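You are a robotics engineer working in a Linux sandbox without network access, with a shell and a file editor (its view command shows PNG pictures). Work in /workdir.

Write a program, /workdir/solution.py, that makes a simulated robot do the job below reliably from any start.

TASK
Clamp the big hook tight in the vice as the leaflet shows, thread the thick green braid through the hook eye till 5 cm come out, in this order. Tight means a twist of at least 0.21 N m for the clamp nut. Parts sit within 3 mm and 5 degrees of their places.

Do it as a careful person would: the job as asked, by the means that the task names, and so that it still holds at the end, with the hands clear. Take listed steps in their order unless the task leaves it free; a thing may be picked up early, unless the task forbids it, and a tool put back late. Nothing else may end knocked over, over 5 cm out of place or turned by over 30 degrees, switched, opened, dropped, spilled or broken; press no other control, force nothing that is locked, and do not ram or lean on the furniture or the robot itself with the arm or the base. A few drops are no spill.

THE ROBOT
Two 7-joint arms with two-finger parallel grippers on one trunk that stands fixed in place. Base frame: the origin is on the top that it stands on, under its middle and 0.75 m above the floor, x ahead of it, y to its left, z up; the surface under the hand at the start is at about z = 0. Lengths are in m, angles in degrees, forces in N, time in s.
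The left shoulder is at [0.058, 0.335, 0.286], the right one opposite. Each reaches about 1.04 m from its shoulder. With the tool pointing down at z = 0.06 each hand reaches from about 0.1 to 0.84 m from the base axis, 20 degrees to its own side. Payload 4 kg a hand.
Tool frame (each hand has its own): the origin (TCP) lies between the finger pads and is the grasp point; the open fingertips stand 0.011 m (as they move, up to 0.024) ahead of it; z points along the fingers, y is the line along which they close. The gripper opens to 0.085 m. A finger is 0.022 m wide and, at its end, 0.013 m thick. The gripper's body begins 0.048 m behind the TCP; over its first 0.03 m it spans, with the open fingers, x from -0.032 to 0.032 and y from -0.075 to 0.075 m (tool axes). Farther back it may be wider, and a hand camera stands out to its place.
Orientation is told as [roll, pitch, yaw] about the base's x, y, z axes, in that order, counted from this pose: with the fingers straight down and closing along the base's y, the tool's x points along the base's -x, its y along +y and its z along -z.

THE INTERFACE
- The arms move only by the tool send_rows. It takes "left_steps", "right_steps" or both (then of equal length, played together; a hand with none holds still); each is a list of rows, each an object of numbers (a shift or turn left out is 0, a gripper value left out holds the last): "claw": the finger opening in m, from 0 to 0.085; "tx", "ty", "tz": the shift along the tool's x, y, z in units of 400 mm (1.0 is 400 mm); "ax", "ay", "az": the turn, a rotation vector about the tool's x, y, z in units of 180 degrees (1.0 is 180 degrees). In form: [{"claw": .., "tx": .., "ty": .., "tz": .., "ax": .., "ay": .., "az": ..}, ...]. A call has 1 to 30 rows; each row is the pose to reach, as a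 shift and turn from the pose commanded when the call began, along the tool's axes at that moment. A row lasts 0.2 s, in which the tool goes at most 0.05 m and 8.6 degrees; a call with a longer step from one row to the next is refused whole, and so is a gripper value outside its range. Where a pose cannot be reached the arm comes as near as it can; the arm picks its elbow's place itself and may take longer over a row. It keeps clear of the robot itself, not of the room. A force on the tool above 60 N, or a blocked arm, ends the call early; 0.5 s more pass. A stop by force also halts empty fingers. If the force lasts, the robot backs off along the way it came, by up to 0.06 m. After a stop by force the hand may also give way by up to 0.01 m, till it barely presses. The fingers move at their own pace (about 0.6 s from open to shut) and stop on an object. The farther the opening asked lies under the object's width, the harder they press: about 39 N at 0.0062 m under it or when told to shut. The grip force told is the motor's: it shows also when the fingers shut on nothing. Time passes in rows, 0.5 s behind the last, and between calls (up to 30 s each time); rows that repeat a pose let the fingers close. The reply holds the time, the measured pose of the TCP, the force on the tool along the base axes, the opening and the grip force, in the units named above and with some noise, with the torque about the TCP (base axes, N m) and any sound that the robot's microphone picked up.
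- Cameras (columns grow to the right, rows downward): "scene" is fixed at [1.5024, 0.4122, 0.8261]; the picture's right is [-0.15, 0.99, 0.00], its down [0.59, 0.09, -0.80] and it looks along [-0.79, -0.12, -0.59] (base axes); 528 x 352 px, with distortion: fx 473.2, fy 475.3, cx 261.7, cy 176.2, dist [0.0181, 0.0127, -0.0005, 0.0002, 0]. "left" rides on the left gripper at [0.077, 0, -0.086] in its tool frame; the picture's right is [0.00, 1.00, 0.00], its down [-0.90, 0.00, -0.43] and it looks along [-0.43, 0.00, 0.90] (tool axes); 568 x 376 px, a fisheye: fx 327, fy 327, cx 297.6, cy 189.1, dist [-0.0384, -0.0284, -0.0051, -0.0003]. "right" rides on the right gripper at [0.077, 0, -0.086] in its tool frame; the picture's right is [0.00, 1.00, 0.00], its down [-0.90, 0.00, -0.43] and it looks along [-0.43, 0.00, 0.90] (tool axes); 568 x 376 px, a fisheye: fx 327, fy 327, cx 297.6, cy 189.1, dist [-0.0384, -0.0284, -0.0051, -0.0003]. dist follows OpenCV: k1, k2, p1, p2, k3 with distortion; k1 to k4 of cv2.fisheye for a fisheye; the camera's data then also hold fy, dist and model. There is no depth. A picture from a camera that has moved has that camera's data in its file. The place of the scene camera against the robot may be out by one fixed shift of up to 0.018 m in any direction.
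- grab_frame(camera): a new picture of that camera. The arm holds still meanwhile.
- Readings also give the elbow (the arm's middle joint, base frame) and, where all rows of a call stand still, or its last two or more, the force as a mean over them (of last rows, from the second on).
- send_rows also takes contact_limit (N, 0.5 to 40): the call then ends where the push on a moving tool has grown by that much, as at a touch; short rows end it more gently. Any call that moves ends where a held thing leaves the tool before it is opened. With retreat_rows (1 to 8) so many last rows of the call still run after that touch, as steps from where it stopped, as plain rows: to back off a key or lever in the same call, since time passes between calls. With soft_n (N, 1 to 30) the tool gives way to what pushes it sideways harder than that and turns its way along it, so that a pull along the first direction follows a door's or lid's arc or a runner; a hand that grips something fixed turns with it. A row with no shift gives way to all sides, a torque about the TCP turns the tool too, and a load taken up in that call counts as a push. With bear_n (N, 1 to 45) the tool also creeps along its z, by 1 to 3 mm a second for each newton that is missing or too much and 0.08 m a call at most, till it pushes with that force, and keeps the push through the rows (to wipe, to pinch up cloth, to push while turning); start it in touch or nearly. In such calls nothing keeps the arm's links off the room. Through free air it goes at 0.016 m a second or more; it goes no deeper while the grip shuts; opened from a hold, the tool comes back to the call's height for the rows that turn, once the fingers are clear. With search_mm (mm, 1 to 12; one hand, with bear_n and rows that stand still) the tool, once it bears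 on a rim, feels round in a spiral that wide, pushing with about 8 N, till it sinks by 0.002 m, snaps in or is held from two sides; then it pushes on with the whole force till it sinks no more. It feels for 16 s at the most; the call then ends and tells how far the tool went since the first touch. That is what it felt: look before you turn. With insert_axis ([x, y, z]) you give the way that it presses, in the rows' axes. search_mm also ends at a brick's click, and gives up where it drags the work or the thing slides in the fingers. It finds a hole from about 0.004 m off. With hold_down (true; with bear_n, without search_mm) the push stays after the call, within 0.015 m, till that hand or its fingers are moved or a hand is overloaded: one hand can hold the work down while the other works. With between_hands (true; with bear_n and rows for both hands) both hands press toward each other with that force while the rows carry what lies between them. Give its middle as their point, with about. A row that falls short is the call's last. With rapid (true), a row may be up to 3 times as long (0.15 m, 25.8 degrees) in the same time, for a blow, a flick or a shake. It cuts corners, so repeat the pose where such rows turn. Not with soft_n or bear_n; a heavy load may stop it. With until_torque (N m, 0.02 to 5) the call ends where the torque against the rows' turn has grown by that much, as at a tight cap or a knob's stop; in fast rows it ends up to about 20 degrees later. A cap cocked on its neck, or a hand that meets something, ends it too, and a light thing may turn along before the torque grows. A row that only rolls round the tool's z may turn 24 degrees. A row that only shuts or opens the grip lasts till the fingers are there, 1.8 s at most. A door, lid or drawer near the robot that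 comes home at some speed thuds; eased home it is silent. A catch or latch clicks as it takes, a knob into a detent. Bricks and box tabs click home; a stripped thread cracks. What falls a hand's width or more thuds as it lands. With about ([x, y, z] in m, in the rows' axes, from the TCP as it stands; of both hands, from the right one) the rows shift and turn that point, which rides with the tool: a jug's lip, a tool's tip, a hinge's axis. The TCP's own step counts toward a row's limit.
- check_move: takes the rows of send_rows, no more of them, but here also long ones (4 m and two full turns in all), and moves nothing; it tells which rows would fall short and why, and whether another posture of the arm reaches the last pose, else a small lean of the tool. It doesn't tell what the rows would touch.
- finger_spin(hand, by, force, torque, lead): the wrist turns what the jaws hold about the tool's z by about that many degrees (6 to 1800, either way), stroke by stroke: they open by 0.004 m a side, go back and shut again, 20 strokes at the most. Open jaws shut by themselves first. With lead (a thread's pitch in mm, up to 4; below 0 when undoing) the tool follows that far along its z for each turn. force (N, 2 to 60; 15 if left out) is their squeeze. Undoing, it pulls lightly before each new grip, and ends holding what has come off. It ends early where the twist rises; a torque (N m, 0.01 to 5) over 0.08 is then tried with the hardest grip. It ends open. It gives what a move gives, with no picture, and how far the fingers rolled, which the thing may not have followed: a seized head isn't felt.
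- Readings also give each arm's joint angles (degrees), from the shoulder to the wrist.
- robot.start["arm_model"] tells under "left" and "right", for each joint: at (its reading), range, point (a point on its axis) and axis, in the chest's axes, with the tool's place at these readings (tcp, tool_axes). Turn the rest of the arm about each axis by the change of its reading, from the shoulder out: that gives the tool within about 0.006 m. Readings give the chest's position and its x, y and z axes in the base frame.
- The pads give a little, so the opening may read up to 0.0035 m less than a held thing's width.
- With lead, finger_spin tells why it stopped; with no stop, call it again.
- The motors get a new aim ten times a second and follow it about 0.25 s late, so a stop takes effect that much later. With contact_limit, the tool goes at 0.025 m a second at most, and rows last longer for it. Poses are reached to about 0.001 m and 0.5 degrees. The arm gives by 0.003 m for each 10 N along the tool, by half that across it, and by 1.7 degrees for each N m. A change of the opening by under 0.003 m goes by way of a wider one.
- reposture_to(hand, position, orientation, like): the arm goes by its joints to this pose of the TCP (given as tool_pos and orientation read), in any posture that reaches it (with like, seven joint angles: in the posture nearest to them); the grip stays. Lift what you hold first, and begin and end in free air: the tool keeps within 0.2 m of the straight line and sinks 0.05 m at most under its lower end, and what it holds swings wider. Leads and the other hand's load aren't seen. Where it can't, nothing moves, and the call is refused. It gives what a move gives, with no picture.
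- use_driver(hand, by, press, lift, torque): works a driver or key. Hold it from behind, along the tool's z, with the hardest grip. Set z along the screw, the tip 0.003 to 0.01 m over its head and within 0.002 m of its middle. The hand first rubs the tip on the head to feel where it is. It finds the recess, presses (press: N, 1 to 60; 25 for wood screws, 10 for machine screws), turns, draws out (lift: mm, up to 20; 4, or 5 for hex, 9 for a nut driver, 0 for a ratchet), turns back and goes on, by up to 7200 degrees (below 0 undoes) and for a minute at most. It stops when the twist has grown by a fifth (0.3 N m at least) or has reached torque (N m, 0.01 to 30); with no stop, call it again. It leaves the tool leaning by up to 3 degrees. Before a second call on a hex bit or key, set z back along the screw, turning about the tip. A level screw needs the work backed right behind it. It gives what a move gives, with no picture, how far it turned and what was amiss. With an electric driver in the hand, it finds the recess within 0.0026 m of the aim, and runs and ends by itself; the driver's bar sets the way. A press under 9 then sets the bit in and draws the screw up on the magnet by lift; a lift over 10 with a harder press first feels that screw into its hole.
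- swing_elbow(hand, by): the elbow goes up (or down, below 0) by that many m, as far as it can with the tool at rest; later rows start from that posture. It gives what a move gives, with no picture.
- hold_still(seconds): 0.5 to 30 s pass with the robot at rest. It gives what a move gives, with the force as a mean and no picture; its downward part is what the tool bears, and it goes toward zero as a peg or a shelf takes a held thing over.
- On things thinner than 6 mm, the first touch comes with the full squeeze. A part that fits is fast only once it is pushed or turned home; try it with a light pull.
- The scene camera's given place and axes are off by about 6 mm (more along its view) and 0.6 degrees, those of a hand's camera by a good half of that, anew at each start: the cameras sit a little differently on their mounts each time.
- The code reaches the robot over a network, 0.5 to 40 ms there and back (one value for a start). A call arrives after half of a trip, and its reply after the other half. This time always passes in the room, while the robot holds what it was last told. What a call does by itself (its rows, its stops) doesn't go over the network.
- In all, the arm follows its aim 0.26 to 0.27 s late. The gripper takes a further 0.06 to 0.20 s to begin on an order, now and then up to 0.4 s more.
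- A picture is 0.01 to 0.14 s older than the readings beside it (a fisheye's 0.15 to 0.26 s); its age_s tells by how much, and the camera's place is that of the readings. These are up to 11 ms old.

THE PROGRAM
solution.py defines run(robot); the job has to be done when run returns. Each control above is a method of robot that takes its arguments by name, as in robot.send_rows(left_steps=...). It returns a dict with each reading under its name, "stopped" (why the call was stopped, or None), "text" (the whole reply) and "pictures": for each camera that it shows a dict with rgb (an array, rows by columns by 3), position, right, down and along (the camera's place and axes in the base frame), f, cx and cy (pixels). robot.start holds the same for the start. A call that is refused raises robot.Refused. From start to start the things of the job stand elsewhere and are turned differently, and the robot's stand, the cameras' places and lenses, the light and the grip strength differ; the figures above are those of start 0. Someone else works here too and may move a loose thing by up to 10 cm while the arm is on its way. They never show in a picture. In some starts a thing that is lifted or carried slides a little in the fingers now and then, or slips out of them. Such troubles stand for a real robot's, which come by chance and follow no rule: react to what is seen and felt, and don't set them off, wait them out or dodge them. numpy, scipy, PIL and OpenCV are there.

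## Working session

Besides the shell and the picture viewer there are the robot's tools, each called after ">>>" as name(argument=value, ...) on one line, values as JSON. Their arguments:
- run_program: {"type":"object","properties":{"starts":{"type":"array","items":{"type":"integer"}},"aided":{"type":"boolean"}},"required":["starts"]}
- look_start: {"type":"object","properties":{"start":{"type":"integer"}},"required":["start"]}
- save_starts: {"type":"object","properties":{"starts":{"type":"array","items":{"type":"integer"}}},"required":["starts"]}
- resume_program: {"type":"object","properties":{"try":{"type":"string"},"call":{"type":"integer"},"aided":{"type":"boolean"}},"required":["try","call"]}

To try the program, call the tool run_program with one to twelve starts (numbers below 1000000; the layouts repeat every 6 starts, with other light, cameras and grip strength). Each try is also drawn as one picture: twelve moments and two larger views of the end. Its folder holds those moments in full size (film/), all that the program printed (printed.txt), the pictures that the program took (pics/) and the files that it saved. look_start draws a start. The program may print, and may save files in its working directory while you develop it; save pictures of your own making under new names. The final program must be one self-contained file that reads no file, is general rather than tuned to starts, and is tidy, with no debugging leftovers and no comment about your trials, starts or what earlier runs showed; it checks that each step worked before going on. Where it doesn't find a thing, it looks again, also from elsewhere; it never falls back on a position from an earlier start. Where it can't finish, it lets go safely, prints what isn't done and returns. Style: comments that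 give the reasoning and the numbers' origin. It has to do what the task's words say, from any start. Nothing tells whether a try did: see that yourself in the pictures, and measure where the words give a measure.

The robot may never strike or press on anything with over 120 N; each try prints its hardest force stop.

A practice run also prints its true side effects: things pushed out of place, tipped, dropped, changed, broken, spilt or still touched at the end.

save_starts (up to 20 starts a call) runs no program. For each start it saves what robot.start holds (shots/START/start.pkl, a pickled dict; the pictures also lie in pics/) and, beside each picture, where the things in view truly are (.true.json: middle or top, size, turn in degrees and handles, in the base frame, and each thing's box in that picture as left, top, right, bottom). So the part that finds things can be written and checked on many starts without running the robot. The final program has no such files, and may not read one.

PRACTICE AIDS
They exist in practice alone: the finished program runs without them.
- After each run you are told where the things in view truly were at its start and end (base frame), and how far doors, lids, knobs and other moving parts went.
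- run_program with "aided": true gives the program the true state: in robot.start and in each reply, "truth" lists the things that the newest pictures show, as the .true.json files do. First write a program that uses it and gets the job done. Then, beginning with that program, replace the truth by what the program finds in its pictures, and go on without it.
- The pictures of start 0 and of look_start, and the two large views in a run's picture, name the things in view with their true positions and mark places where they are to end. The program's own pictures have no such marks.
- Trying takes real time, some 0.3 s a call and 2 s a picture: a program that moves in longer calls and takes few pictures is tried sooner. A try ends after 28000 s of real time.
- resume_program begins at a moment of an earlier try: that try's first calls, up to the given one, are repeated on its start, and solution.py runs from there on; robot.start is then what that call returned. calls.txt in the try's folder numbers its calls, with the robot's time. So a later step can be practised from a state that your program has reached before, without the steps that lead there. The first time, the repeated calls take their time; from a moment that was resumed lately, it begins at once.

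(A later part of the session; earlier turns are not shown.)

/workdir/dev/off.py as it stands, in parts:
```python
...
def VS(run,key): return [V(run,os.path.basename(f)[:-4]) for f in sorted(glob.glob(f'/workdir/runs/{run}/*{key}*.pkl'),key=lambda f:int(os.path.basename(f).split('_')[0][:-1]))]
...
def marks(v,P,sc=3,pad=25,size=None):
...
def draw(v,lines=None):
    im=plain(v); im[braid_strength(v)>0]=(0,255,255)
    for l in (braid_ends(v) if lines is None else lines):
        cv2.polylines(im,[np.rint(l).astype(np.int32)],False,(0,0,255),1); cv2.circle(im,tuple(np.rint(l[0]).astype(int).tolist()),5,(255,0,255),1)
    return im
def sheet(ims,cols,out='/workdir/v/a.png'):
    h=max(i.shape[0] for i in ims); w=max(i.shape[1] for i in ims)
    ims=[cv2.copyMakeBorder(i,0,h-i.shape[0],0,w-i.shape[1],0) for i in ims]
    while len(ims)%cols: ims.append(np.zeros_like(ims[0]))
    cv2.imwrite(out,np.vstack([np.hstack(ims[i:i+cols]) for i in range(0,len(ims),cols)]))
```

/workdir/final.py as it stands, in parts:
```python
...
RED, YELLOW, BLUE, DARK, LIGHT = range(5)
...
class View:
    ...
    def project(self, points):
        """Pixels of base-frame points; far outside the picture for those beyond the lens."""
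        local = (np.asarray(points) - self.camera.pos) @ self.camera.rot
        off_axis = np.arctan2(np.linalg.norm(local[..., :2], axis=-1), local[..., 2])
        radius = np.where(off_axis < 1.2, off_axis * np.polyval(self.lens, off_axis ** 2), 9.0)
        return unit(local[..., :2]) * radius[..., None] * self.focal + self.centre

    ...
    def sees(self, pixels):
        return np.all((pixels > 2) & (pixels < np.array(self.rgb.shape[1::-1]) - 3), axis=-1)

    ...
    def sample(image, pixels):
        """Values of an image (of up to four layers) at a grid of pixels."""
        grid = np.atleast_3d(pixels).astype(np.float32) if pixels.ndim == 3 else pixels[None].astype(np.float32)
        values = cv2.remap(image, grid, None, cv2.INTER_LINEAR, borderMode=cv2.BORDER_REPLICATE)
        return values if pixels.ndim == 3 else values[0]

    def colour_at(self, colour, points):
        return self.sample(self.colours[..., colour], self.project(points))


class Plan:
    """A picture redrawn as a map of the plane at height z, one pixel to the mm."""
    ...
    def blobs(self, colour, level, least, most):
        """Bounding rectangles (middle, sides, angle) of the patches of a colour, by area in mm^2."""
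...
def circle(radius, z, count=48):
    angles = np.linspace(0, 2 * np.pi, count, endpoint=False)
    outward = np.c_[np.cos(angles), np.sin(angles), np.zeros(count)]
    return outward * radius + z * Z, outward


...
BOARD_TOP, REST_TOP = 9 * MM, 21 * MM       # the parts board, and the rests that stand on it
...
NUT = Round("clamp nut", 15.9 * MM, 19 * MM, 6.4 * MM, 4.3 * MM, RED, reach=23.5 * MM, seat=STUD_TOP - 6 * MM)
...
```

>>> run_program(starts=[328,341,118,119,120,121,122,123,124,125,126,127])

```text
start 328: the program ran to its end; ended at 234 s after 174 calls; force stops 0; side effects: none; picture: runs/044_start328/film.png
truly, at the start (base frame, m): big hook middle [0.657, 0.269, 0.023], turned 41.0 degrees; clamp disc middle [0.745, 0.344, 0.015], turned 41.0 degrees; clamp nut middle [0.798, 0.39, 0.019], turned 41.0 degrees; thick green braid middle [0.632, 0.38, 0.012]; hook eye top [0.704, 0.284, 0.023], turned 41.0 degrees; vice leaflet middle [0.246, 0.169, 0.133], turned 48.0 degrees; kitchen scale tare button middle [0.517, 0.423, 0.019], slid to -0.0 (shut 0.0, open 0.002); kitchen scale middle [0.417, 0.445, 0.009], turned 45.0 degrees; tying vice middle [0.495, 0.177, 0.053], turned 45.0 degrees; rubber stamp middle [0.431, 0.629, 0.039], turned 135.0 degrees; lid middle [0.279, 0.633, 0.059], turned 45.0 degrees; batch card middle [0.601, 0.566, 0.0], turned 49.0 degrees; batch card middle [0.527, 0.647, 0.0], turned 45.0 degrees; rig tub middle [0.279, 0.633, 0.03], turned 45.0 degrees; vice parts board middle [0.678, 0.36, 0.011], turned 41.0 degrees; ink pad middle [0.453, 0.742, 0.008], turned 45.0 degrees
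truly, at the end (base frame, m): big hook middle [0.493, 0.175, 0.078], turned 45.0 degrees; clamp disc middle [0.469, 0.152, 0.086], turned 38.0 degrees; clamp nut middle [0.797, 0.391, 0.019], turned 41.0 degrees; thick green braid middle [0.631, 0.382, 0.012]; hook eye top [0.538, 0.193, 0.078], turned 45.0 degrees; kitchen scale tare button middle [0.517, 0.423, 0.019], slid to -0.0 (shut 0.0, open 0.002); vice parts board middle [0.678, 0.361, 0.011], turned 41.0 degrees; batch card middle [0.601, 0.566, 0.0], turned 49.0 degrees; kitchen scale middle [0.417, 0.445, 0.009], turned 45.0 degrees; tying vice middle [0.495, 0.177, 0.053], turned 45.0 degrees; rubber stamp middle [0.431, 0.629, 0.039], turned 135.0 degrees; batch card middle [0.527, 0.647, 0.0], turned 45.0 degrees
truly, parts that move: kitchen scale tare button slides from 0 (shut) to 2 (open) mm: -0 at the start, -0 to -0 on the way, -0 at the end; ink pad lid turns from 0 (shut) to 180 (open) degrees: 180 at the start, 180 to 180 on the way, 180 at the end
Not done: tightening the nut, threading the braid (the clamp nut is not to be found).

start 341: the program ran to its end; ended at 1091 s after 671 calls; force stops 0; side effects: none; picture: runs/044_start341/film.png
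truly, at the start (base frame, m): big hook middle [0.677, 0.264, 0.023], turned 43.0 degrees; clamp disc middle [0.761, 0.344, 0.015], turned 43.0 degrees; clamp nut middle [0.812, 0.392, 0.019], turned 43.0 degrees; thick green braid middle [0.646, 0.374, 0.012]; hook eye top [0.723, 0.281, 0.023], turned 43.0 degrees; vice leaflet middle [0.23, 0.176, 0.133], turned 48.0 degrees; kitchen scale tare button middle [0.517, 0.423, 0.019], slid to -0.0 (shut 0.0, open 0.002); kitchen scale middle [0.417, 0.445, 0.009], turned 45.0 degrees; tying vice middle [0.495, 0.177, 0.053], turned 45.0 degrees; rubber stamp middle [0.431, 0.629, 0.039], turned 135.0 degrees; batch card middle [0.601, 0.566, 0.0], turned 49.0 degrees; lid middle [0.279, 0.633, 0.059], turned 45.0 degrees; batch card middle [0.527, 0.647, 0.0], turned 45.0 degrees; rig tub middle [0.279, 0.633, 0.03], turned 45.0 degrees; vice parts board middle [0.694, 0.356, 0.011], turned 43.0 degrees; ink pad middle [0.453, 0.742, 0.008], turned 45.0 degrees
truly, at the end (base frame, m): big hook middle [0.492, 0.174, 0.078], turned 45.0 degrees; clamp disc middle [0.469, 0.152, 0.086], turned 42.0 degrees; clamp nut middle [0.47, 0.152, 0.102], turned -16.0 degrees; thick green braid middle [0.548, 0.149, 0.018]; hook eye top [0.538, 0.192, 0.078], turned 45.0 degrees; kitchen scale tare button middle [0.517, 0.423, 0.019], slid to -0.0 (shut 0.0, open 0.002); vice parts board middle [0.694, 0.356, 0.011], turned 43.0 degrees; batch card middle [0.601, 0.566, 0.0], turned 49.0 degrees; kitchen scale middle [0.417, 0.445, 0.009], turned 45.0 degrees; tying vice middle [0.495, 0.177, 0.053], turned 45.0 degrees; rubber stamp middle [0.431, 0.629, 0.039], turned 135.0 degrees; batch card middle [0.527, 0.647,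 0.0], turned 45.0 degrees
truly, parts that move: kitchen scale tare button slides from 0 (shut) to 2 (open) mm: -0 at the start, -0 to -0 on the way, -0 at the end; ink pad lid turns from 0 (shut) to 180 (open) degrees: 180 at the start, 180 to 180 on the way, 180 at the end
Not done: threading the braid (the braid does not stay in the eye).

start 118: the program ran to its end; ended at 557 s after 275 calls; force stops 0; side effects: none; picture: runs/044_start118/film.png
truly, at the start (base frame, m): big hook middle [0.657, 0.269, 0.023], turned 41.0 degrees; clamp disc middle [0.745, 0.344, 0.015], turned 41.0 degrees; clamp nut middle [0.798, 0.39, 0.019], turned 41.0 degrees; thick green braid middle [0.632, 0.38, 0.012]; hook eye top [0.704, 0.284, 0.023], turned 41.0 degrees; lid middle [0.279, 0.633, 0.059], turned 45.0 degrees; vice leaflet middle [0.246, 0.169, 0.133], turned 48.0 degrees; kitchen scale middle [0.417, 0.445, 0.009], turned 45.0 degrees; rubber stamp middle [0.431, 0.629, 0.039], turned 135.0 degrees; tying vice middle [0.495, 0.177, 0.053], turned 45.0 degrees; kitchen scale tare button middle [0.517, 0.424, 0.019], slid to -0.0 (shut 0.0, open 0.002); batch card middle [0.527, 0.647, 0.0], turned 45.0 degrees; hook box lid middle [0.124, 0.51, 0.029], turned to -0.0 degrees (shut 0.0, open 160.0); batch card middle [0.601, 0.566, 0.0], turned 49.0 degrees; ink pad middle [0.453, 0.742, 0.008], turned 45.0 degrees; hook box middle [0.124, 0.51, 0.013], turned 69.0 degrees
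truly, at the end (base frame, m): big hook middle [0.492, 0.174, 0.078], turned 45.0 degrees; clamp disc middle [0.471, 0.152, 0.086], turned 40.0 degrees; clamp nut middle [0.47, 0.152, 0.102], turned -18.0 degrees; thick green braid middle [0.567, 0.277, 0.023]; hook eye top [0.537, 0.193, 0.078], turned 45.0 degrees; kitchen scale tare button middle [0.517, 0.424, 0.019], slid to -0.0 (shut 0.0, open 0.002); vice parts board middle [0.678, 0.36, 0.011], turned 41.0 degrees; batch card middle [0.601, 0.566, 0.0], turned 49.0 degrees; kitchen scale middle [0.417, 0.445, 0.009], turned 45.0 degrees; tying vice middle [0.495, 0.177, 0.053], turned 45.0 degrees; rubber stamp middle [0.431, 0.629, 0.039], turned 135.0 degrees; batch card middle [0.527, 0.647, 0.0], turned 45.0 degrees
truly, parts that move: kitchen scale tare button slides from 0 (shut) to 2 (open) mm: -0 at the start, -0 to -0 on the way, -0 at the end; hook box lid turns from 0 (shut) to 160 (open) degrees: -0 at the start, -0 to -0 on the way, -0 at the end; ink pad lid turns from 0 (shut) to 180 (open) degrees: 180 at the start, 180 to 180 on the way, 180 at the end
The hook is clamped tight and the braid hangs through its eye.

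start 119: the program ran to its end; ended at 552 s after 277 calls; force stops 0; side effects: none; picture: runs/044_start119/film.png
truly, at the start (base frame, m): big hook middle [0.677, 0.264, 0.023], turned 43.0 degrees; clamp disc middle [0.761, 0.344, 0.015], turned 43.0 degrees; clamp nut middle [0.812, 0.392, 0.019], turned 43.0 degrees; thick green braid middle [0.646, 0.374, 0.012]; hook eye top [0.723, 0.281, 0.023], turned 43.0 degrees; kitchen scale middle [0.417, 0.445, 0.009], turned 45.0 degrees; kitchen scale tare button middle [0.517, 0.423, 0.019], slid to -0.0 (shut 0.0, open 0.002); rubber stamp middle [0.431, 0.629, 0.039], turned 135.0 degrees; lid middle [0.279, 0.633, 0.059], turned 45.0 degrees; vice leaflet middle [0.23, 0.176, 0.133], turned 48.0 degrees; rig tub middle [0.279, 0.633, 0.03], turned 45.0 degrees; tying vice middle [0.495, 0.177, 0.053], turned 45.0 degrees; batch card middle [0.601, 0.566, 0.0], turned 49.0 degrees; batch card middle [0.527, 0.647, 0.0], turned 45.0 degrees; ink pad middle [0.453, 0.742, 0.008], turned 45.0 degrees; hook box lid middle [0.124, 0.51, 0.029], turned to -0.0 degrees (shut 0.0, open 160.0)
truly, at the end (base frame, m): big hook middle [0.492, 0.175, 0.078], turned 45.0 degrees; clamp disc middle [0.47, 0.152, 0.086], turned 43.0 degrees; clamp nut middle [0.47, 0.152, 0.102], turned -17.0 degrees; thick green braid middle [0.575, 0.276, 0.023]; hook eye top [0.537, 0.193, 0.078], turned 45.0 degrees; kitchen scale tare button middle [0.517, 0.423, 0.019], slid to -0.0 (shut 0.0, open 0.002); vice parts board middle [0.694, 0.356, 0.011], turned 43.0 degrees; batch card middle [0.601, 0.566, 0.0], turned 49.0 degrees; kitchen scale middle [0.417, 0.445, 0.009], turned 45.0 degrees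; tying vice middle [0.495, 0.177, 0.053], turned 45.0 degrees; rubber stamp middle [0.431, 0.629, 0.039], turned 135.0 degrees; batch card middle [0.527, 0.647, 0.0], turned 45.0 degrees
truly, parts that move: kitchen scale tare button slides from 0 (shut) to 2 (open) mm: -0 at the start, -0 to -0 on the way, -0 at the end; hook box lid turns from 0 (shut) to 160 (open) degrees: -0 at the start, -0 to -0 on the way, -0 at the end; ink pad lid turns from 0 (shut) to 180 (open) degrees: 180 at the start, 180 to 180 on the way, 180 at the end
The hook is clamped tight and the braid hangs through its eye.

start 120: the program ran to its end; ended at 568 s after 280 calls; force stops 0; side effects: none; picture: runs/044_start120/film.png
truly, at the start (base frame, m): big hook middle [0.658, 0.28, 0.023], turned 40.0 degrees; clamp disc middle [0.746, 0.354, 0.015], turned 40.0 degrees; clamp nut middle [0.8, 0.399, 0.019], turned 40.0 degrees; thick green braid middle [0.634, 0.391, 0.012]; hook eye top [0.705, 0.294, 0.023], turned 40.0 degrees; rubber stamp middle [0.431, 0.629, 0.039], turned 135.0 degrees; lid middle [0.279, 0.633, 0.059], turned 45.0 degrees; vice leaflet middle [0.24, 0.184, 0.133], turned 45.0 degrees; tying vice middle [0.495, 0.177, 0.053], turned 45.0 degrees; batch card middle [0.527, 0.647, 0.0], turned 45.0 degrees; ink pad middle [0.453, 0.742, 0.008], turned 45.0 degrees; kitchen scale middle [0.417, 0.445, 0.009], turned 45.0 degrees; ink pad lid middle [0.4, 0.795, 0.016], turned to 180.0 degrees (shut 0.0, open 180.0); batch card middle [0.601, 0.566, 0.0], turned 49.0 degrees; kitchen scale tare button middle [0.517, 0.424, 0.019], slid to -0.0 (shut 0.0, open 0.002); hook box lid middle [0.124, 0.51, 0.029], turned to -0.0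 degrees (shut 0.0, open 160.0)
truly, at the end (base frame, m): big hook middle [0.493, 0.175, 0.078], turned 45.0 degrees; clamp disc middle [0.47, 0.151, 0.086], turned 38.0 degrees; clamp nut middle [0.47, 0.152, 0.102], turned -17.0 degrees; thick green braid middle [0.571, 0.279, 0.023]; hook eye top [0.538, 0.193, 0.078], turned 45.0 degrees; vice parts board middle [0.68, 0.37, 0.011], turned 40.0 degrees; batch card middle [0.601, 0.566, 0.0], turned 49.0 degrees; kitchen scale middle [0.417, 0.445, 0.009], turned 45.0 degrees; tying vice middle [0.495, 0.177, 0.053], turned 45.0 degrees; rubber stamp middle [0.431, 0.629, 0.039], turned 135.0 degrees; batch card middle [0.527, 0.647, 0.0], turned 45.0 degrees
truly, parts that move: ink pad lid turns from 0 (shut) to 180 (open) degrees: 180 at the start, 180 to 180 on the way, 180 at the end; kitchen scale tare button slides from 0 (shut) to 2 (open) mm: -0 at the start, -0 to -0 on the way, -0 at the end; hook box lid turns from 0 (shut) to 160 (open) degrees: -0 at the start, -0 to -0 on the way, -0 at the end
The hook is clamped tight and the braid hangs through its eye.

start 121: the program ran to its end; ended at 563 s after 280 calls; force stops 0; side effects: none; picture: runs/044_start121/film.png
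truly, at the start (base frame, m): big hook middle [0.67, 0.288, 0.023], turned 44.0 degrees; clamp disc middle [0.752, 0.368, 0.015], turned 44.0 degrees; clamp nut middle [0.803, 0.417, 0.019], turned 44.0 degrees; thick green braid middle [0.637, 0.397, 0.012]; hook eye top [0.715, 0.305, 0.023], turned 44.0 degrees; rubber stamp middle [0.431, 0.629, 0.039], turned 135.0 degrees; lid middle [0.279, 0.633, 0.059], turned 45.0 degrees; vice leaflet middle [0.227, 0.182, 0.133], turned 38.0 degrees; batch card middle [0.527, 0.647, 0.0], turned 45.0 degrees; ink pad middle [0.453, 0.742, 0.008], turned 45.0 degrees; tying vice middle [0.495, 0.177, 0.053], turned 45.0 degrees; rig tub middle [0.279, 0.633, 0.03], turned 45.0 degrees; ink pad lid middle [0.401, 0.794, 0.016], turned to 180.0 degrees (shut 0.0, open 180.0); kitchen scale middle [0.417, 0.445, 0.009], turned 45.0 degrees; batch card middle [0.601, 0.566, 0.0], turned 49.0 degrees; kitchen scale tare button middle [0.517, 0.423, 0.019], slid to -0.0 (shut 0.0, open 0.002)
truly, at the end (base frame, m): big hook middle [0.493, 0.174, 0.078], turned 45.0 degrees; clamp disc middle [0.47, 0.152, 0.086], turned 41.0 degrees; clamp nut middle [0.47, 0.152, 0.102], turned -17.0 degrees; thick green braid middle [0.569, 0.281, 0.024]; hook eye top [0.538, 0.192, 0.078], turned 45.0 degrees; kitchen scale tare button middle [0.517, 0.423, 0.019], slid to -0.0 (shut 0.0, open 0.002); vice parts board middle [0.685, 0.38, 0.011], turned 44.0 degrees; batch card middle [0.601, 0.566, 0.0], turned 49.0 degrees; kitchen scale middle [0.417, 0.445, 0.009], turned 45.0 degrees; tying vice middle [0.495, 0.177, 0.053], turned 45.0 degrees; rubber stamp middle [0.431, 0.629, 0.039], turned 135.0 degrees; batch card middle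 [0.527, 0.647, 0.0], turned 45.0 degrees
truly, parts that move: ink pad lid turns from 0 (shut) to 180 (open) degrees: 180 at the start, 180 to 180 on the way, 180 at the end; kitchen scale tare button slides from 0 (shut) to 2 (open) mm: -0 at the start, -0 to -0 on the way, -0 at the end; hook box lid turns from 0 (shut) to 160 (open) degrees: -0 at the start, -0 to -0 on the way, -0 at the end
The hook is clamped tight and the braid hangs through its eye.

start 122: the program ran to its end; ended at 562 s after 289 calls; force stops 0; side effects: none; picture: runs/044_start122/film.png
truly, at the start (base frame, m): big hook middle [0.674, 0.281, 0.023], turned 45.0 degrees; clamp disc middle [0.755, 0.362, 0.015], turned 45.0 degrees; clamp nut middle [0.805, 0.412, 0.019], turned 45.0 degrees; thick green braid middle [0.64, 0.39, 0.012]; hook eye top [0.719, 0.299, 0.023], turned 45.0 degrees; vice leaflet middle [0.241, 0.162, 0.133], turned 46.0 degrees; rubber stamp middle [0.431, 0.629, 0.039], turned 135.0 degrees; tying vice middle [0.495, 0.177, 0.053], turned 45.0 degrees; lid middle [0.279, 0.633, 0.059], turned 45.0 degrees; kitchen scale middle [0.417, 0.445, 0.009], turned 45.0 degrees; kitchen scale tare button middle [0.517, 0.423, 0.019], slid to -0.0 (shut 0.0, open 0.002); rig tub middle [0.279, 0.633, 0.03], turned 45.0 degrees; batch card middle [0.527, 0.647, 0.0], turned 45.0 degrees; batch card middle [0.601, 0.566, 0.0], turned 49.0 degrees; ink pad middle [0.453, 0.742, 0.008], turned 45.0 degrees; ink pad lid middle [0.401, 0.794, 0.016], turned to 180.0 degrees (shut 0.0, open 180.0)
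truly, at the end (base frame, m): big hook middle [0.493, 0.174, 0.078], turned 44.0 degrees; clamp disc middle [0.47, 0.152, 0.086], turned 43.0 degrees; clamp nut middle [0.47, 0.152, 0.102], turned -28.0 degrees; thick green braid middle [0.571, 0.28, 0.024]; hook eye top [0.538, 0.192, 0.078], turned 44.0 degrees; kitchen scale tare button middle [0.517, 0.423, 0.019], slid to -0.0 (shut 0.0, open 0.002); vice parts board middle [0.688, 0.372, 0.011], turned 45.0 degrees; batch card middle [0.601, 0.566, 0.0], turned 49.0 degrees; kitchen scale middle [0.417, 0.445, 0.009], turned 45.0 degrees; tying vice middle [0.495, 0.177, 0.053], turned 45.0 degrees; batch card middle [0.527, 0.647, 0.0], turned 45.0 degrees; rubber stamp middle [0.431, 0.629, 0.039], turned 135.0 degrees
truly, parts that move: kitchen scale tare button slides from 0 (shut) to 2 (open) mm: -0 at the start, -0 to -0 on the way, -0 at the end; ink pad lid turns from 0 (shut) to 180 (open) degrees: 180 at the start, 180 to 180 on the way, 180 at the end; hook box lid turns from 0 (shut) to 160 (open) degrees: -0 at the start, -0 to -0 on the way, -0 at the end
The hook is clamped tight and the braid hangs through its eye.

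start 123: the program ran to its end; ended at 634 s after 341 calls; force stops 0; side effects: none; picture: runs/044_start123/film.png
truly, at the start (base frame, m): big hook middle [0.659, 0.254, 0.023], turned 44.0 degrees; clamp disc middle [0.742, 0.334, 0.015], turned 44.0 degrees; clamp nut middle [0.792, 0.383, 0.019], turned 44.0 degrees; thick green braid middle [0.627, 0.364, 0.012]; hook eye top [0.704, 0.272, 0.023], turned 44.0 degrees; vice leaflet middle [0.222, 0.18, 0.133], turned 40.0 degrees; kitchen scale middle [0.417, 0.445, 0.009], turned 45.0 degrees; kitchen scale tare button middle [0.517, 0.423, 0.019], slid to -0.0 (shut 0.0, open 0.002); tying vice middle [0.495, 0.177, 0.053], turned 45.0 degrees; rubber stamp middle [0.431, 0.629, 0.039], turned 135.0 degrees; lid middle [0.279, 0.633, 0.059], turned 45.0 degrees; batch card middle [0.601, 0.566, 0.0], turned 49.0 degrees; rig tub middle [0.279, 0.633, 0.03], turned 45.0 degrees; batch card middle [0.527, 0.647, 0.0], turned 45.0 degrees; vice parts board middle [0.675, 0.346, 0.011], turned 44.0 degrees; ink pad middle [0.453, 0.742, 0.008], turned 45.0 degrees
truly, at the end (base frame, m): big hook middle [0.493, 0.175, 0.078], turned 45.0 degrees; clamp disc middle [0.471, 0.151, 0.086], turned 79.0 degrees; clamp nut middle [0.47, 0.152, 0.102], turned -15.0 degrees; thick green braid middle [0.567, 0.273, 0.023]; hook eye top [0.538, 0.193, 0.078], turned 45.0 degrees; kitchen scale tare button middle [0.517, 0.423, 0.019], slid to -0.0 (shut 0.0, open 0.002); vice parts board middle [0.676, 0.347, 0.011], turned 44.0 degrees; batch card middle [0.601, 0.566, 0.0], turned 49.0 degrees; kitchen scale middle [0.417, 0.445, 0.009], turned 45.0 degrees; tying vice middle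 [0.495, 0.177, 0.053], turned 45.0 degrees; rubber stamp middle [0.431, 0.629, 0.039], turned 135.0 degrees; batch card middle [0.527, 0.647, 0.0], turned 45.0 degrees
truly, parts that move: kitchen scale tare button slides from 0 (shut) to 2 (open) mm: -0 at the start, -0 to -0 on the way, -0 at the end; ink pad lid turns from 0 (shut) to 180 (open) degrees: 180 at the start, 180 to 180 on the way, 180 at the end
The clamp disc slipped out of the fingers.
The hook is clamped tight and the braid hangs through its eye.

start 124: the program ran to its end; ended at 549 s after 279 calls; force stops 0; side effects: none; picture: runs/044_start124/film.png
truly, at the start (base frame, m): big hook middle [0.657, 0.269, 0.023], turned 41.0 degrees; clamp disc middle [0.745, 0.344, 0.015], turned 41.0 degrees; clamp nut middle [0.798, 0.39, 0.019], turned 41.0 degrees; thick green braid middle [0.632, 0.38, 0.012]; hook eye top [0.704, 0.284, 0.023], turned 41.0 degrees; vice leaflet middle [0.246, 0.169, 0.133], turned 48.0 degrees; tying vice middle [0.495, 0.177, 0.053], turned 45.0 degrees; lid middle [0.279, 0.633, 0.059], turned 45.0 degrees; kitchen scale middle [0.417, 0.445, 0.009], turned 45.0 degrees; rubber stamp middle [0.431, 0.629, 0.039], turned 135.0 degrees; kitchen scale tare button middle [0.517, 0.424, 0.019], slid to -0.0 (shut 0.0, open 0.002); rig tub middle [0.279, 0.633, 0.03], turned 45.0 degrees; batch card middle [0.527, 0.647, 0.0], turned 45.0 degrees; hook box lid middle [0.124, 0.51, 0.029], turned to -0.0 degrees (shut 0.0, open 160.0); batch card middle [0.601, 0.566, 0.0], turned 49.0 degrees; ink pad middle [0.453, 0.742, 0.008], turned 45.0 degrees
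truly, at the end (base frame, m): big hook middle [0.492, 0.174, 0.078], turned 44.0 degrees; clamp disc middle [0.47, 0.151, 0.086], turned 34.0 degrees; clamp nut middle [0.47, 0.152, 0.102], turned -16.0 degrees; thick green braid middle [0.566, 0.277, 0.023]; hook eye top [0.537, 0.192, 0.078], turned 44.0 degrees; kitchen scale tare button middle [0.517, 0.424, 0.019], slid to -0.0 (shut 0.0, open 0.002); vice parts board middle [0.678, 0.36, 0.011], turned 41.0 degrees; batch card middle [0.601, 0.566, 0.0], turned 49.0 degrees; kitchen scale middle [0.417, 0.445, 0.009], turned 45.0 degrees; tying vice middle [0.495, 0.177, 0.053], turned 45.0 degrees; rubber stamp middle [0.431, 0.629, 0.039], turned 135.0 degrees; batch card middle [0.527, 0.647, 0.0], turned 45.0 degrees
truly, parts that move: kitchen scale tare button slides from 0 (shut) to 2 (open) mm: -0 at the start, -0 to -0 on the way, -0 at the end; hook box lid turns from 0 (shut) to 160 (open) degrees: -0 at the start, -0 to -0 on the way, -0 at the end; ink pad lid turns from 0 (shut) to 180 (open) degrees: 180 at the start, 180 to 180 on the way, 180 at the end
The hook is clamped tight and the braid hangs through its eye.

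start 125: the program ran to its end; ended at 564 s after 278 calls; force stops 0; side effects: none; picture: runs/044_start125/film.png
truly, at the start (base frame, m): big hook middle [0.677, 0.264, 0.023], turned 43.0 degrees; clamp disc middle [0.761, 0.344, 0.015], turned 43.0 degrees; clamp nut middle [0.812, 0.392, 0.019], turned 43.0 degrees; thick green braid middle [0.646, 0.374, 0.012]; hook eye top [0.723, 0.281, 0.023], turned 43.0 degrees; vice leaflet middle [0.23, 0.176, 0.133], turned 48.0 degrees; kitchen scale middle [0.417, 0.445, 0.009], turned 45.0 degrees; kitchen scale tare button middle [0.517, 0.423, 0.019], slid to -0.0 (shut 0.0, open 0.002); tying vice middle [0.495, 0.177, 0.053], turned 45.0 degrees; rubber stamp middle [0.431, 0.629, 0.039], turned 135.0 degrees; lid middle [0.279, 0.633, 0.059], turned 45.0 degrees; batch card middle [0.601, 0.566, 0.0], turned 49.0 degrees; rig tub middle [0.279, 0.633, 0.03], turned 45.0 degrees; batch card middle [0.527, 0.647, 0.0], turned 45.0 degrees; vice parts board middle [0.694, 0.356, 0.011], turned 43.0 degrees; ink pad middle [0.453, 0.742, 0.008], turned 45.0 degrees
truly, at the end (base frame, m): big hook middle [0.492, 0.173, 0.078], turned 45.0 degrees; clamp disc middle [0.47, 0.152, 0.086], turned 42.0 degrees; clamp nut middle [0.47, 0.152, 0.102], turned -28.0 degrees; thick green braid middle [0.574, 0.274, 0.023]; hook eye top [0.537, 0.192, 0.078], turned 45.0 degrees; kitchen scale tare button middle [0.517, 0.423, 0.019], slid to -0.0 (shut 0.0, open 0.002); vice parts board middle [0.694, 0.356, 0.011], turned 43.0 degrees; batch card middle [0.601, 0.566, 0.0], turned 49.0 degrees; kitchen scale middle [0.417, 0.445, 0.009], turned 45.0 degrees; tying vice middle [0.495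, 0.177, 0.053], turned 45.0 degrees; rubber stamp middle [0.431, 0.629, 0.039], turned 135.0 degrees; batch card middle [0.527, 0.647, 0.0], turned 45.0 degrees
truly, parts that move: kitchen scale tare button slides from 0 (shut) to 2 (open) mm: -0 at the start, -0 to -0 on the way, -0 at the end; ink pad lid turns from 0 (shut) to 180 (open) degrees: 180 at the start, 180 to 180 on the way, 180 at the end
The hook is clamped tight and the braid hangs through its eye.

start 126: the program ran to its end; ended at 634 s after 331 calls; force stops 0; side effects: none; picture: runs/044_start126/film.png
truly, at the start (base frame, m): big hook middle [0.658, 0.279, 0.023], turned 40.0 degrees; clamp disc middle [0.746, 0.354, 0.015], turned 40.0 degrees; clamp nut middle [0.8, 0.399, 0.019], turned 40.0 degrees; thick green braid middle [0.634, 0.391, 0.012]; hook eye top [0.705, 0.294, 0.023], turned 40.0 degrees; vice leaflet middle [0.24, 0.184, 0.133], turned 45.0 degrees; kitchen scale tare button middle [0.517, 0.423, 0.019], slid to -0.0 (shut 0.0, open 0.002); kitchen scale middle [0.417, 0.445, 0.009], turned 45.0 degrees; tying vice middle [0.495, 0.177, 0.053], turned 45.0 degrees; rubber stamp middle [0.431, 0.629, 0.039], turned 135.0 degrees; lid middle [0.279, 0.633, 0.059], turned 45.0 degrees; batch card middle [0.601, 0.566, 0.0], turned 49.0 degrees; batch card middle [0.527, 0.647, 0.0], turned 45.0 degrees; rig tub middle [0.279, 0.633, 0.03], turned 45.0 degrees; vice parts board middle [0.68, 0.37, 0.011], turned 40.0 degrees
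truly, at the end (base frame, m): big hook middle [0.493, 0.174, 0.078], turned 44.0 degrees; clamp disc middle [0.47, 0.152, 0.086], turned 77.0 degrees; clamp nut middle [0.47, 0.152, 0.102], turned -18.0 degrees; thick green braid middle [0.571, 0.279, 0.023]; hook eye top [0.538, 0.191, 0.078], turned 44.0 degrees; kitchen scale tare button middle [0.517, 0.423, 0.019], slid to -0.0 (shut 0.0, open 0.002); vice parts board middle [0.68, 0.37, 0.011], turned 40.0 degrees; batch card middle [0.601, 0.566, 0.0], turned 49.0 degrees; kitchen scale middle [0.417, 0.445, 0.009], turned 45.0 degrees; tying vice middle [0.495, 0.176, 0.053], turned 45.0 degrees; rubber stamp middle [0.431, 0.629, 0.039], turned 135.0 degrees; batch card middle [0.527, 0.647, 0.0], turned 45.0 degrees
truly, parts that move: kitchen scale tare button slides from 0 (shut) to 2 (open) mm: -0 at the start, -0 to -0 on the way, -0 at the end; ink pad lid turns from 0 (shut) to 180 (open) degrees: 180 at the start, 180 to 180 on the way, 180 at the end
The clamp disc slipped out of the fingers.
The hook is clamped tight and the braid hangs through its eye.

start 127: the program ran to its end; ended at 605 s after 317 calls; force stops 0; side effects: none; picture: runs/044_start127/film.png
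truly, at the start (base frame, m): big hook middle [0.67, 0.288, 0.023], turned 44.0 degrees; clamp disc middle [0.752, 0.368, 0.015], turned 44.0 degrees; clamp nut middle [0.803, 0.417, 0.019], turned 44.0 degrees; thick green braid middle [0.637, 0.397, 0.012]; hook eye top [0.715, 0.305, 0.023], turned 44.0 degrees; vice leaflet middle [0.227, 0.182, 0.133], turned 38.0 degrees; kitchen scale middle [0.417, 0.445, 0.009], turned 45.0 degrees; kitchen scale tare button middle [0.517, 0.423, 0.019], slid to -0.0 (shut 0.0, open 0.002); tying vice middle [0.495, 0.177, 0.053], turned 45.0 degrees; rubber stamp middle [0.431, 0.629, 0.039], turned 135.0 degrees; lid middle [0.279, 0.633, 0.059], turned 45.0 degrees; rig tub middle [0.279, 0.633, 0.03], turned 45.0 degrees; batch card middle [0.601, 0.566, 0.0], turned 49.0 degrees; batch card middle [0.527, 0.647, 0.0], turned 45.0 degrees; hook box lid middle [0.124, 0.51, 0.029], turned to -0.0 degrees (shut 0.0, open 160.0); ink pad middle [0.453, 0.742, 0.008], turned 45.0 degrees
truly, at the end (base frame, m): big hook middle [0.493, 0.173, 0.078], turned 45.0 degrees; clamp disc middle [0.47, 0.152, 0.086], turned 85.0 degrees; clamp nut middle [0.47, 0.152, 0.102], turned -18.0 degrees; thick green braid middle [0.567, 0.278, 0.023]; hook eye top [0.538, 0.192, 0.078], turned 45.0 degrees; kitchen scale tare button middle [0.517, 0.423, 0.019], slid to -0.0 (shut 0.0, open 0.002); vice parts board middle [0.685, 0.379, 0.011], turned 44.0 degrees; batch card middle [0.601, 0.566, 0.0], turned 49.0 degrees; kitchen scale middle [0.417, 0.445, 0.009], turned 45.0 degrees; tying vice middle [0.495, 0.177, 0.053], turned 45.0 degrees; batch card middle [0.527, 0.647, 0.0], turned 45.0 degrees
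truly, parts that move: kitchen scale tare button slides from 0 (shut) to 2 (open) mm: -0 at the start, -0 to -0 on the way, -0 at the end; hook box lid turns from 0 (shut) to 160 (open) degrees: -0 at the start, -0 to -0 on the way, -0 at the end; ink pad lid turns from 0 (shut) to 180 (open) degrees: 180 at the start, 180 to 180 on the way, 180 at the end
The clamp disc slipped out of the fingers.
The hook is clamped tight and the braid hangs through its eye.
```

```bash
cd /workdir; grep -n 'STEP' runs/044_start341/log.txt | cut -c1-140 | sed -n '/find_eye/,$p' | grep -v 'rest_right\|let_go\|shift\|bring_end' | head -60; cat > dev/t51.py <<'E'
exec(open('/workdir/dev/off.py').read())
S=VS('044_start328','survey'); ims=[]; N=np.array([0.798,0.39,0.028])
for v in S[5::2]:
    px=v.project(N)
    if not v.sees(px): continue
    P=N+circle(0.01,0)[0]; print(v.name,np.median(v.sample(v.smooth,v.project(P)),0),np.percentile(v.colour_at(RED,P),[10,50,90]),[(s*1e3).round() for m,s,a in Plan(v,BOARD_TOP+NUT.height).blobs(RED,0.62,50,3000)])
    ims.append(marks(v,N+np.array([[0.03,0.03,0],[-0.03,-0.03,0]]),size=300))
sheet(ims,6)
E
python3 dev/t51.py
```

```text
220:STEP find_eye  -> None #208
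230:STEP search  -> line [228.16  84.25 -70.94] .. [153.56  25.19 -69.06] len 192.5 #221
240:STEP lower_onto  -> True #232
242:STEP pick  -> [0.   0.   0.02] #233
252:STEP measure_stub  -> None #246
253:STEP hand_over  -> None #246
261:STEP put_back  -> None #251
273:STEP search  -> line [291.19  46.71 -61.88] .. [186.43  96.61 -68.33] len 188.9 #265
282:STEP lower_onto  -> True #275
283:STEP nip left True 1.5/1.8
284:STEP pick  -> [0.   0.   0.02] #278
290:STEP measure_stub  -> line [33.22 -3.15 19.25] .. [10.45 -0.25 16.05] len 23.5 #285
291:STEP way_through  -> 7 #285
299:STEP feed  -> True #293
305:STEP nip right True 2.5/0.1 1.6/0.1 1.2/1.7
306:STEP pinch  -> 0.002 #307
309:STEP hand_over  -> 0.002 #309
313:STEP draw  -> None #311
328:STEP end_through_eye  -> line [ 3.42 -4.12  2.13] .. [-56.61 -63.11 -77.91] len 130.3 #326
335:STEP nip right True 1.6/1.2 1.7/3.2
336:STEP pinch  -> 0.027 #338
339:STEP draw  -> None #340
360:STEP end_through_eye  -> None #364
370:STEP search  -> line [ 49.   -30.83 -75.06] .. [ 4.19  3.07 -3.15] len 129.2 #377
380:STEP lower_onto  -> False #388
382:STEP pick  -> None #389
393:STEP search  -> line [ 47.85 -31.57 -76.16] .. [ 39.86   6.88 -84.25] len 40.9 #402
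403:STEP lower_onto  -> False #413
405:STEP pick  -> None #414
420:STEP search  -> line [ 48.22 -31.36 -74.18] .. [6.86 1.68 1.92] len 129.7 #433
430:STEP lower_onto  -> False #444
432:STEP pick  -> None #445
443:STEP search  -> line [ 49.96 -30.71 -72.96] .. [ 5.51  3.17 -1.82] len 129.4 #458
453:STEP lower_onto  -> False #469
455:STEP pick  -> None #470
466:STEP search  -> line [ 46.9  -31.75 -78.17] .. [ 3.49  3.26 -4.05] len 132.1 #483
476:STEP lower_onto  -> False #494
478:STEP pick  -> None #495
489:STEP search  -> line [ 51.28 -30.11 -71.65] .. [8.54 3.54 0.81] len 128.6 #508
499:STEP lower_onto  -> False #519
501:STEP pick  -> None #520
512:STEP search  -> line [ 51.23 -30.07 -71.88] .. [ 4.15  2.36 -2.14] len 128.1 #533
522:STEP lower_onto  -> False #544
524:STEP pick  -> None #545
535:STEP search  -> line [ 47.9  -31.22 -76.63] .. [ 41.25   7.71 -81.51] len 41.1 #558
545:STEP lower_onto  -> False #569
547:STEP pick  -> None #570
558:STEP search  -> line [ 49.89 -30.3  -73.61] .. [ 5.59  2.55 -0.09] len 130.1 #583
568:STEP lower_onto  -> False #594
570:STEP pick  -> None #595
581:STEP search  -> line [ 48.76 -31.12 -74.63] .. [ 3.82  3.24 -3.67] len 128.5 #608
591:STEP lower_onto  -> False #619
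593:STEP pick  -> None #620
604:STEP search  -> line [ 50.94 -30.43 -72.12] .. [ 5.16  3.55 -3.04] len 127.9 #633
614:STEP lower_onto  -> False #644
616:STEP pick  -> None #645
627:STEP search  -> line [ 47.84 -31.21 -76.73] .. [ 39.37   7.48 -84.66] len 41.5 #658
637:STEP lower_onto  -> False #669
639:STEP pick  -> None #670
641:STEP thread RAISED Trouble('the braid does not stay in the eye')
start328 34l_survey [255.81 140.29 130.37] [0.53 0.57 0.62] [array([10.,  9.]), array([31., 24.])]
start328 40l_survey [254.78 147.37 140.82] [0.49 0.53 0.55] [array([9., 7.]), array([18., 27.]), array([15.,  8.]), array([17.,  9.])]
start328 42l_survey [251.05 104.8   94.91] [0.79 0.83 0.86] [array([24., 35.])]
```

View /workdir/v/a.png

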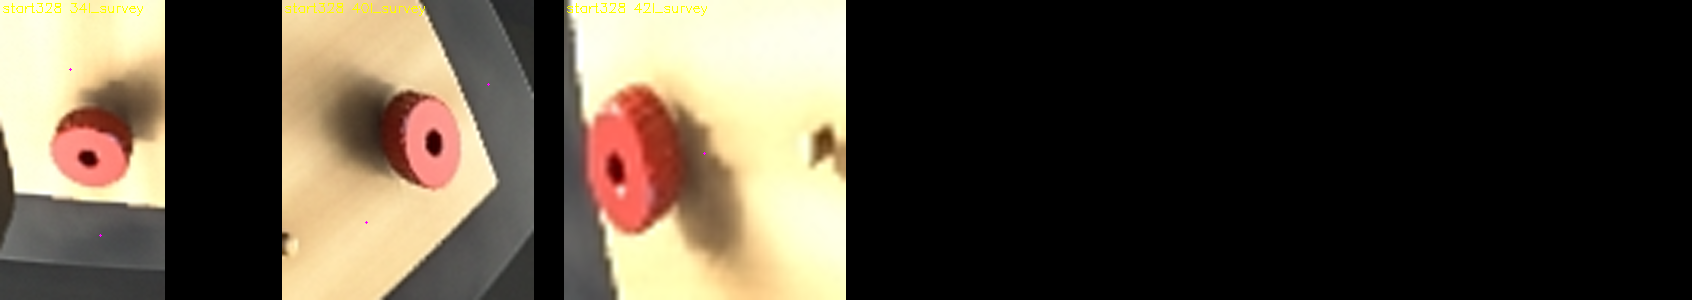

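```bash
cd /workdir; cat > dev/t52.py <<'E'
exec(open('/workdir/dev/off.py').read())
r='044_start341'; S=VS(r,'survey'); E=VS(r,'end_through'); P=VS(r,'l_pick')
print([v.name[9:12] for v in S[6:16]],[v.name[9:12] for v in P[6:10]],[v.name[9:12] for v in E])
sheet([draw(S[6]),draw(S[7]),draw(P[9]),draw(E[0]),draw(E[1]),draw(E[2]),draw(E[3]),draw(E[4]),draw(E[5])],3)
E
python3 dev/t52.py
```

```text
['47l', '48l', '49l', '50l', '57l', '58l', '59l', '60l', '75l', '76l'] ['51l', '52l', '61l', '62l'] ['66l', '67l', '68l', '69l', '70l', '71l', '72l', '73l', '74l']
```

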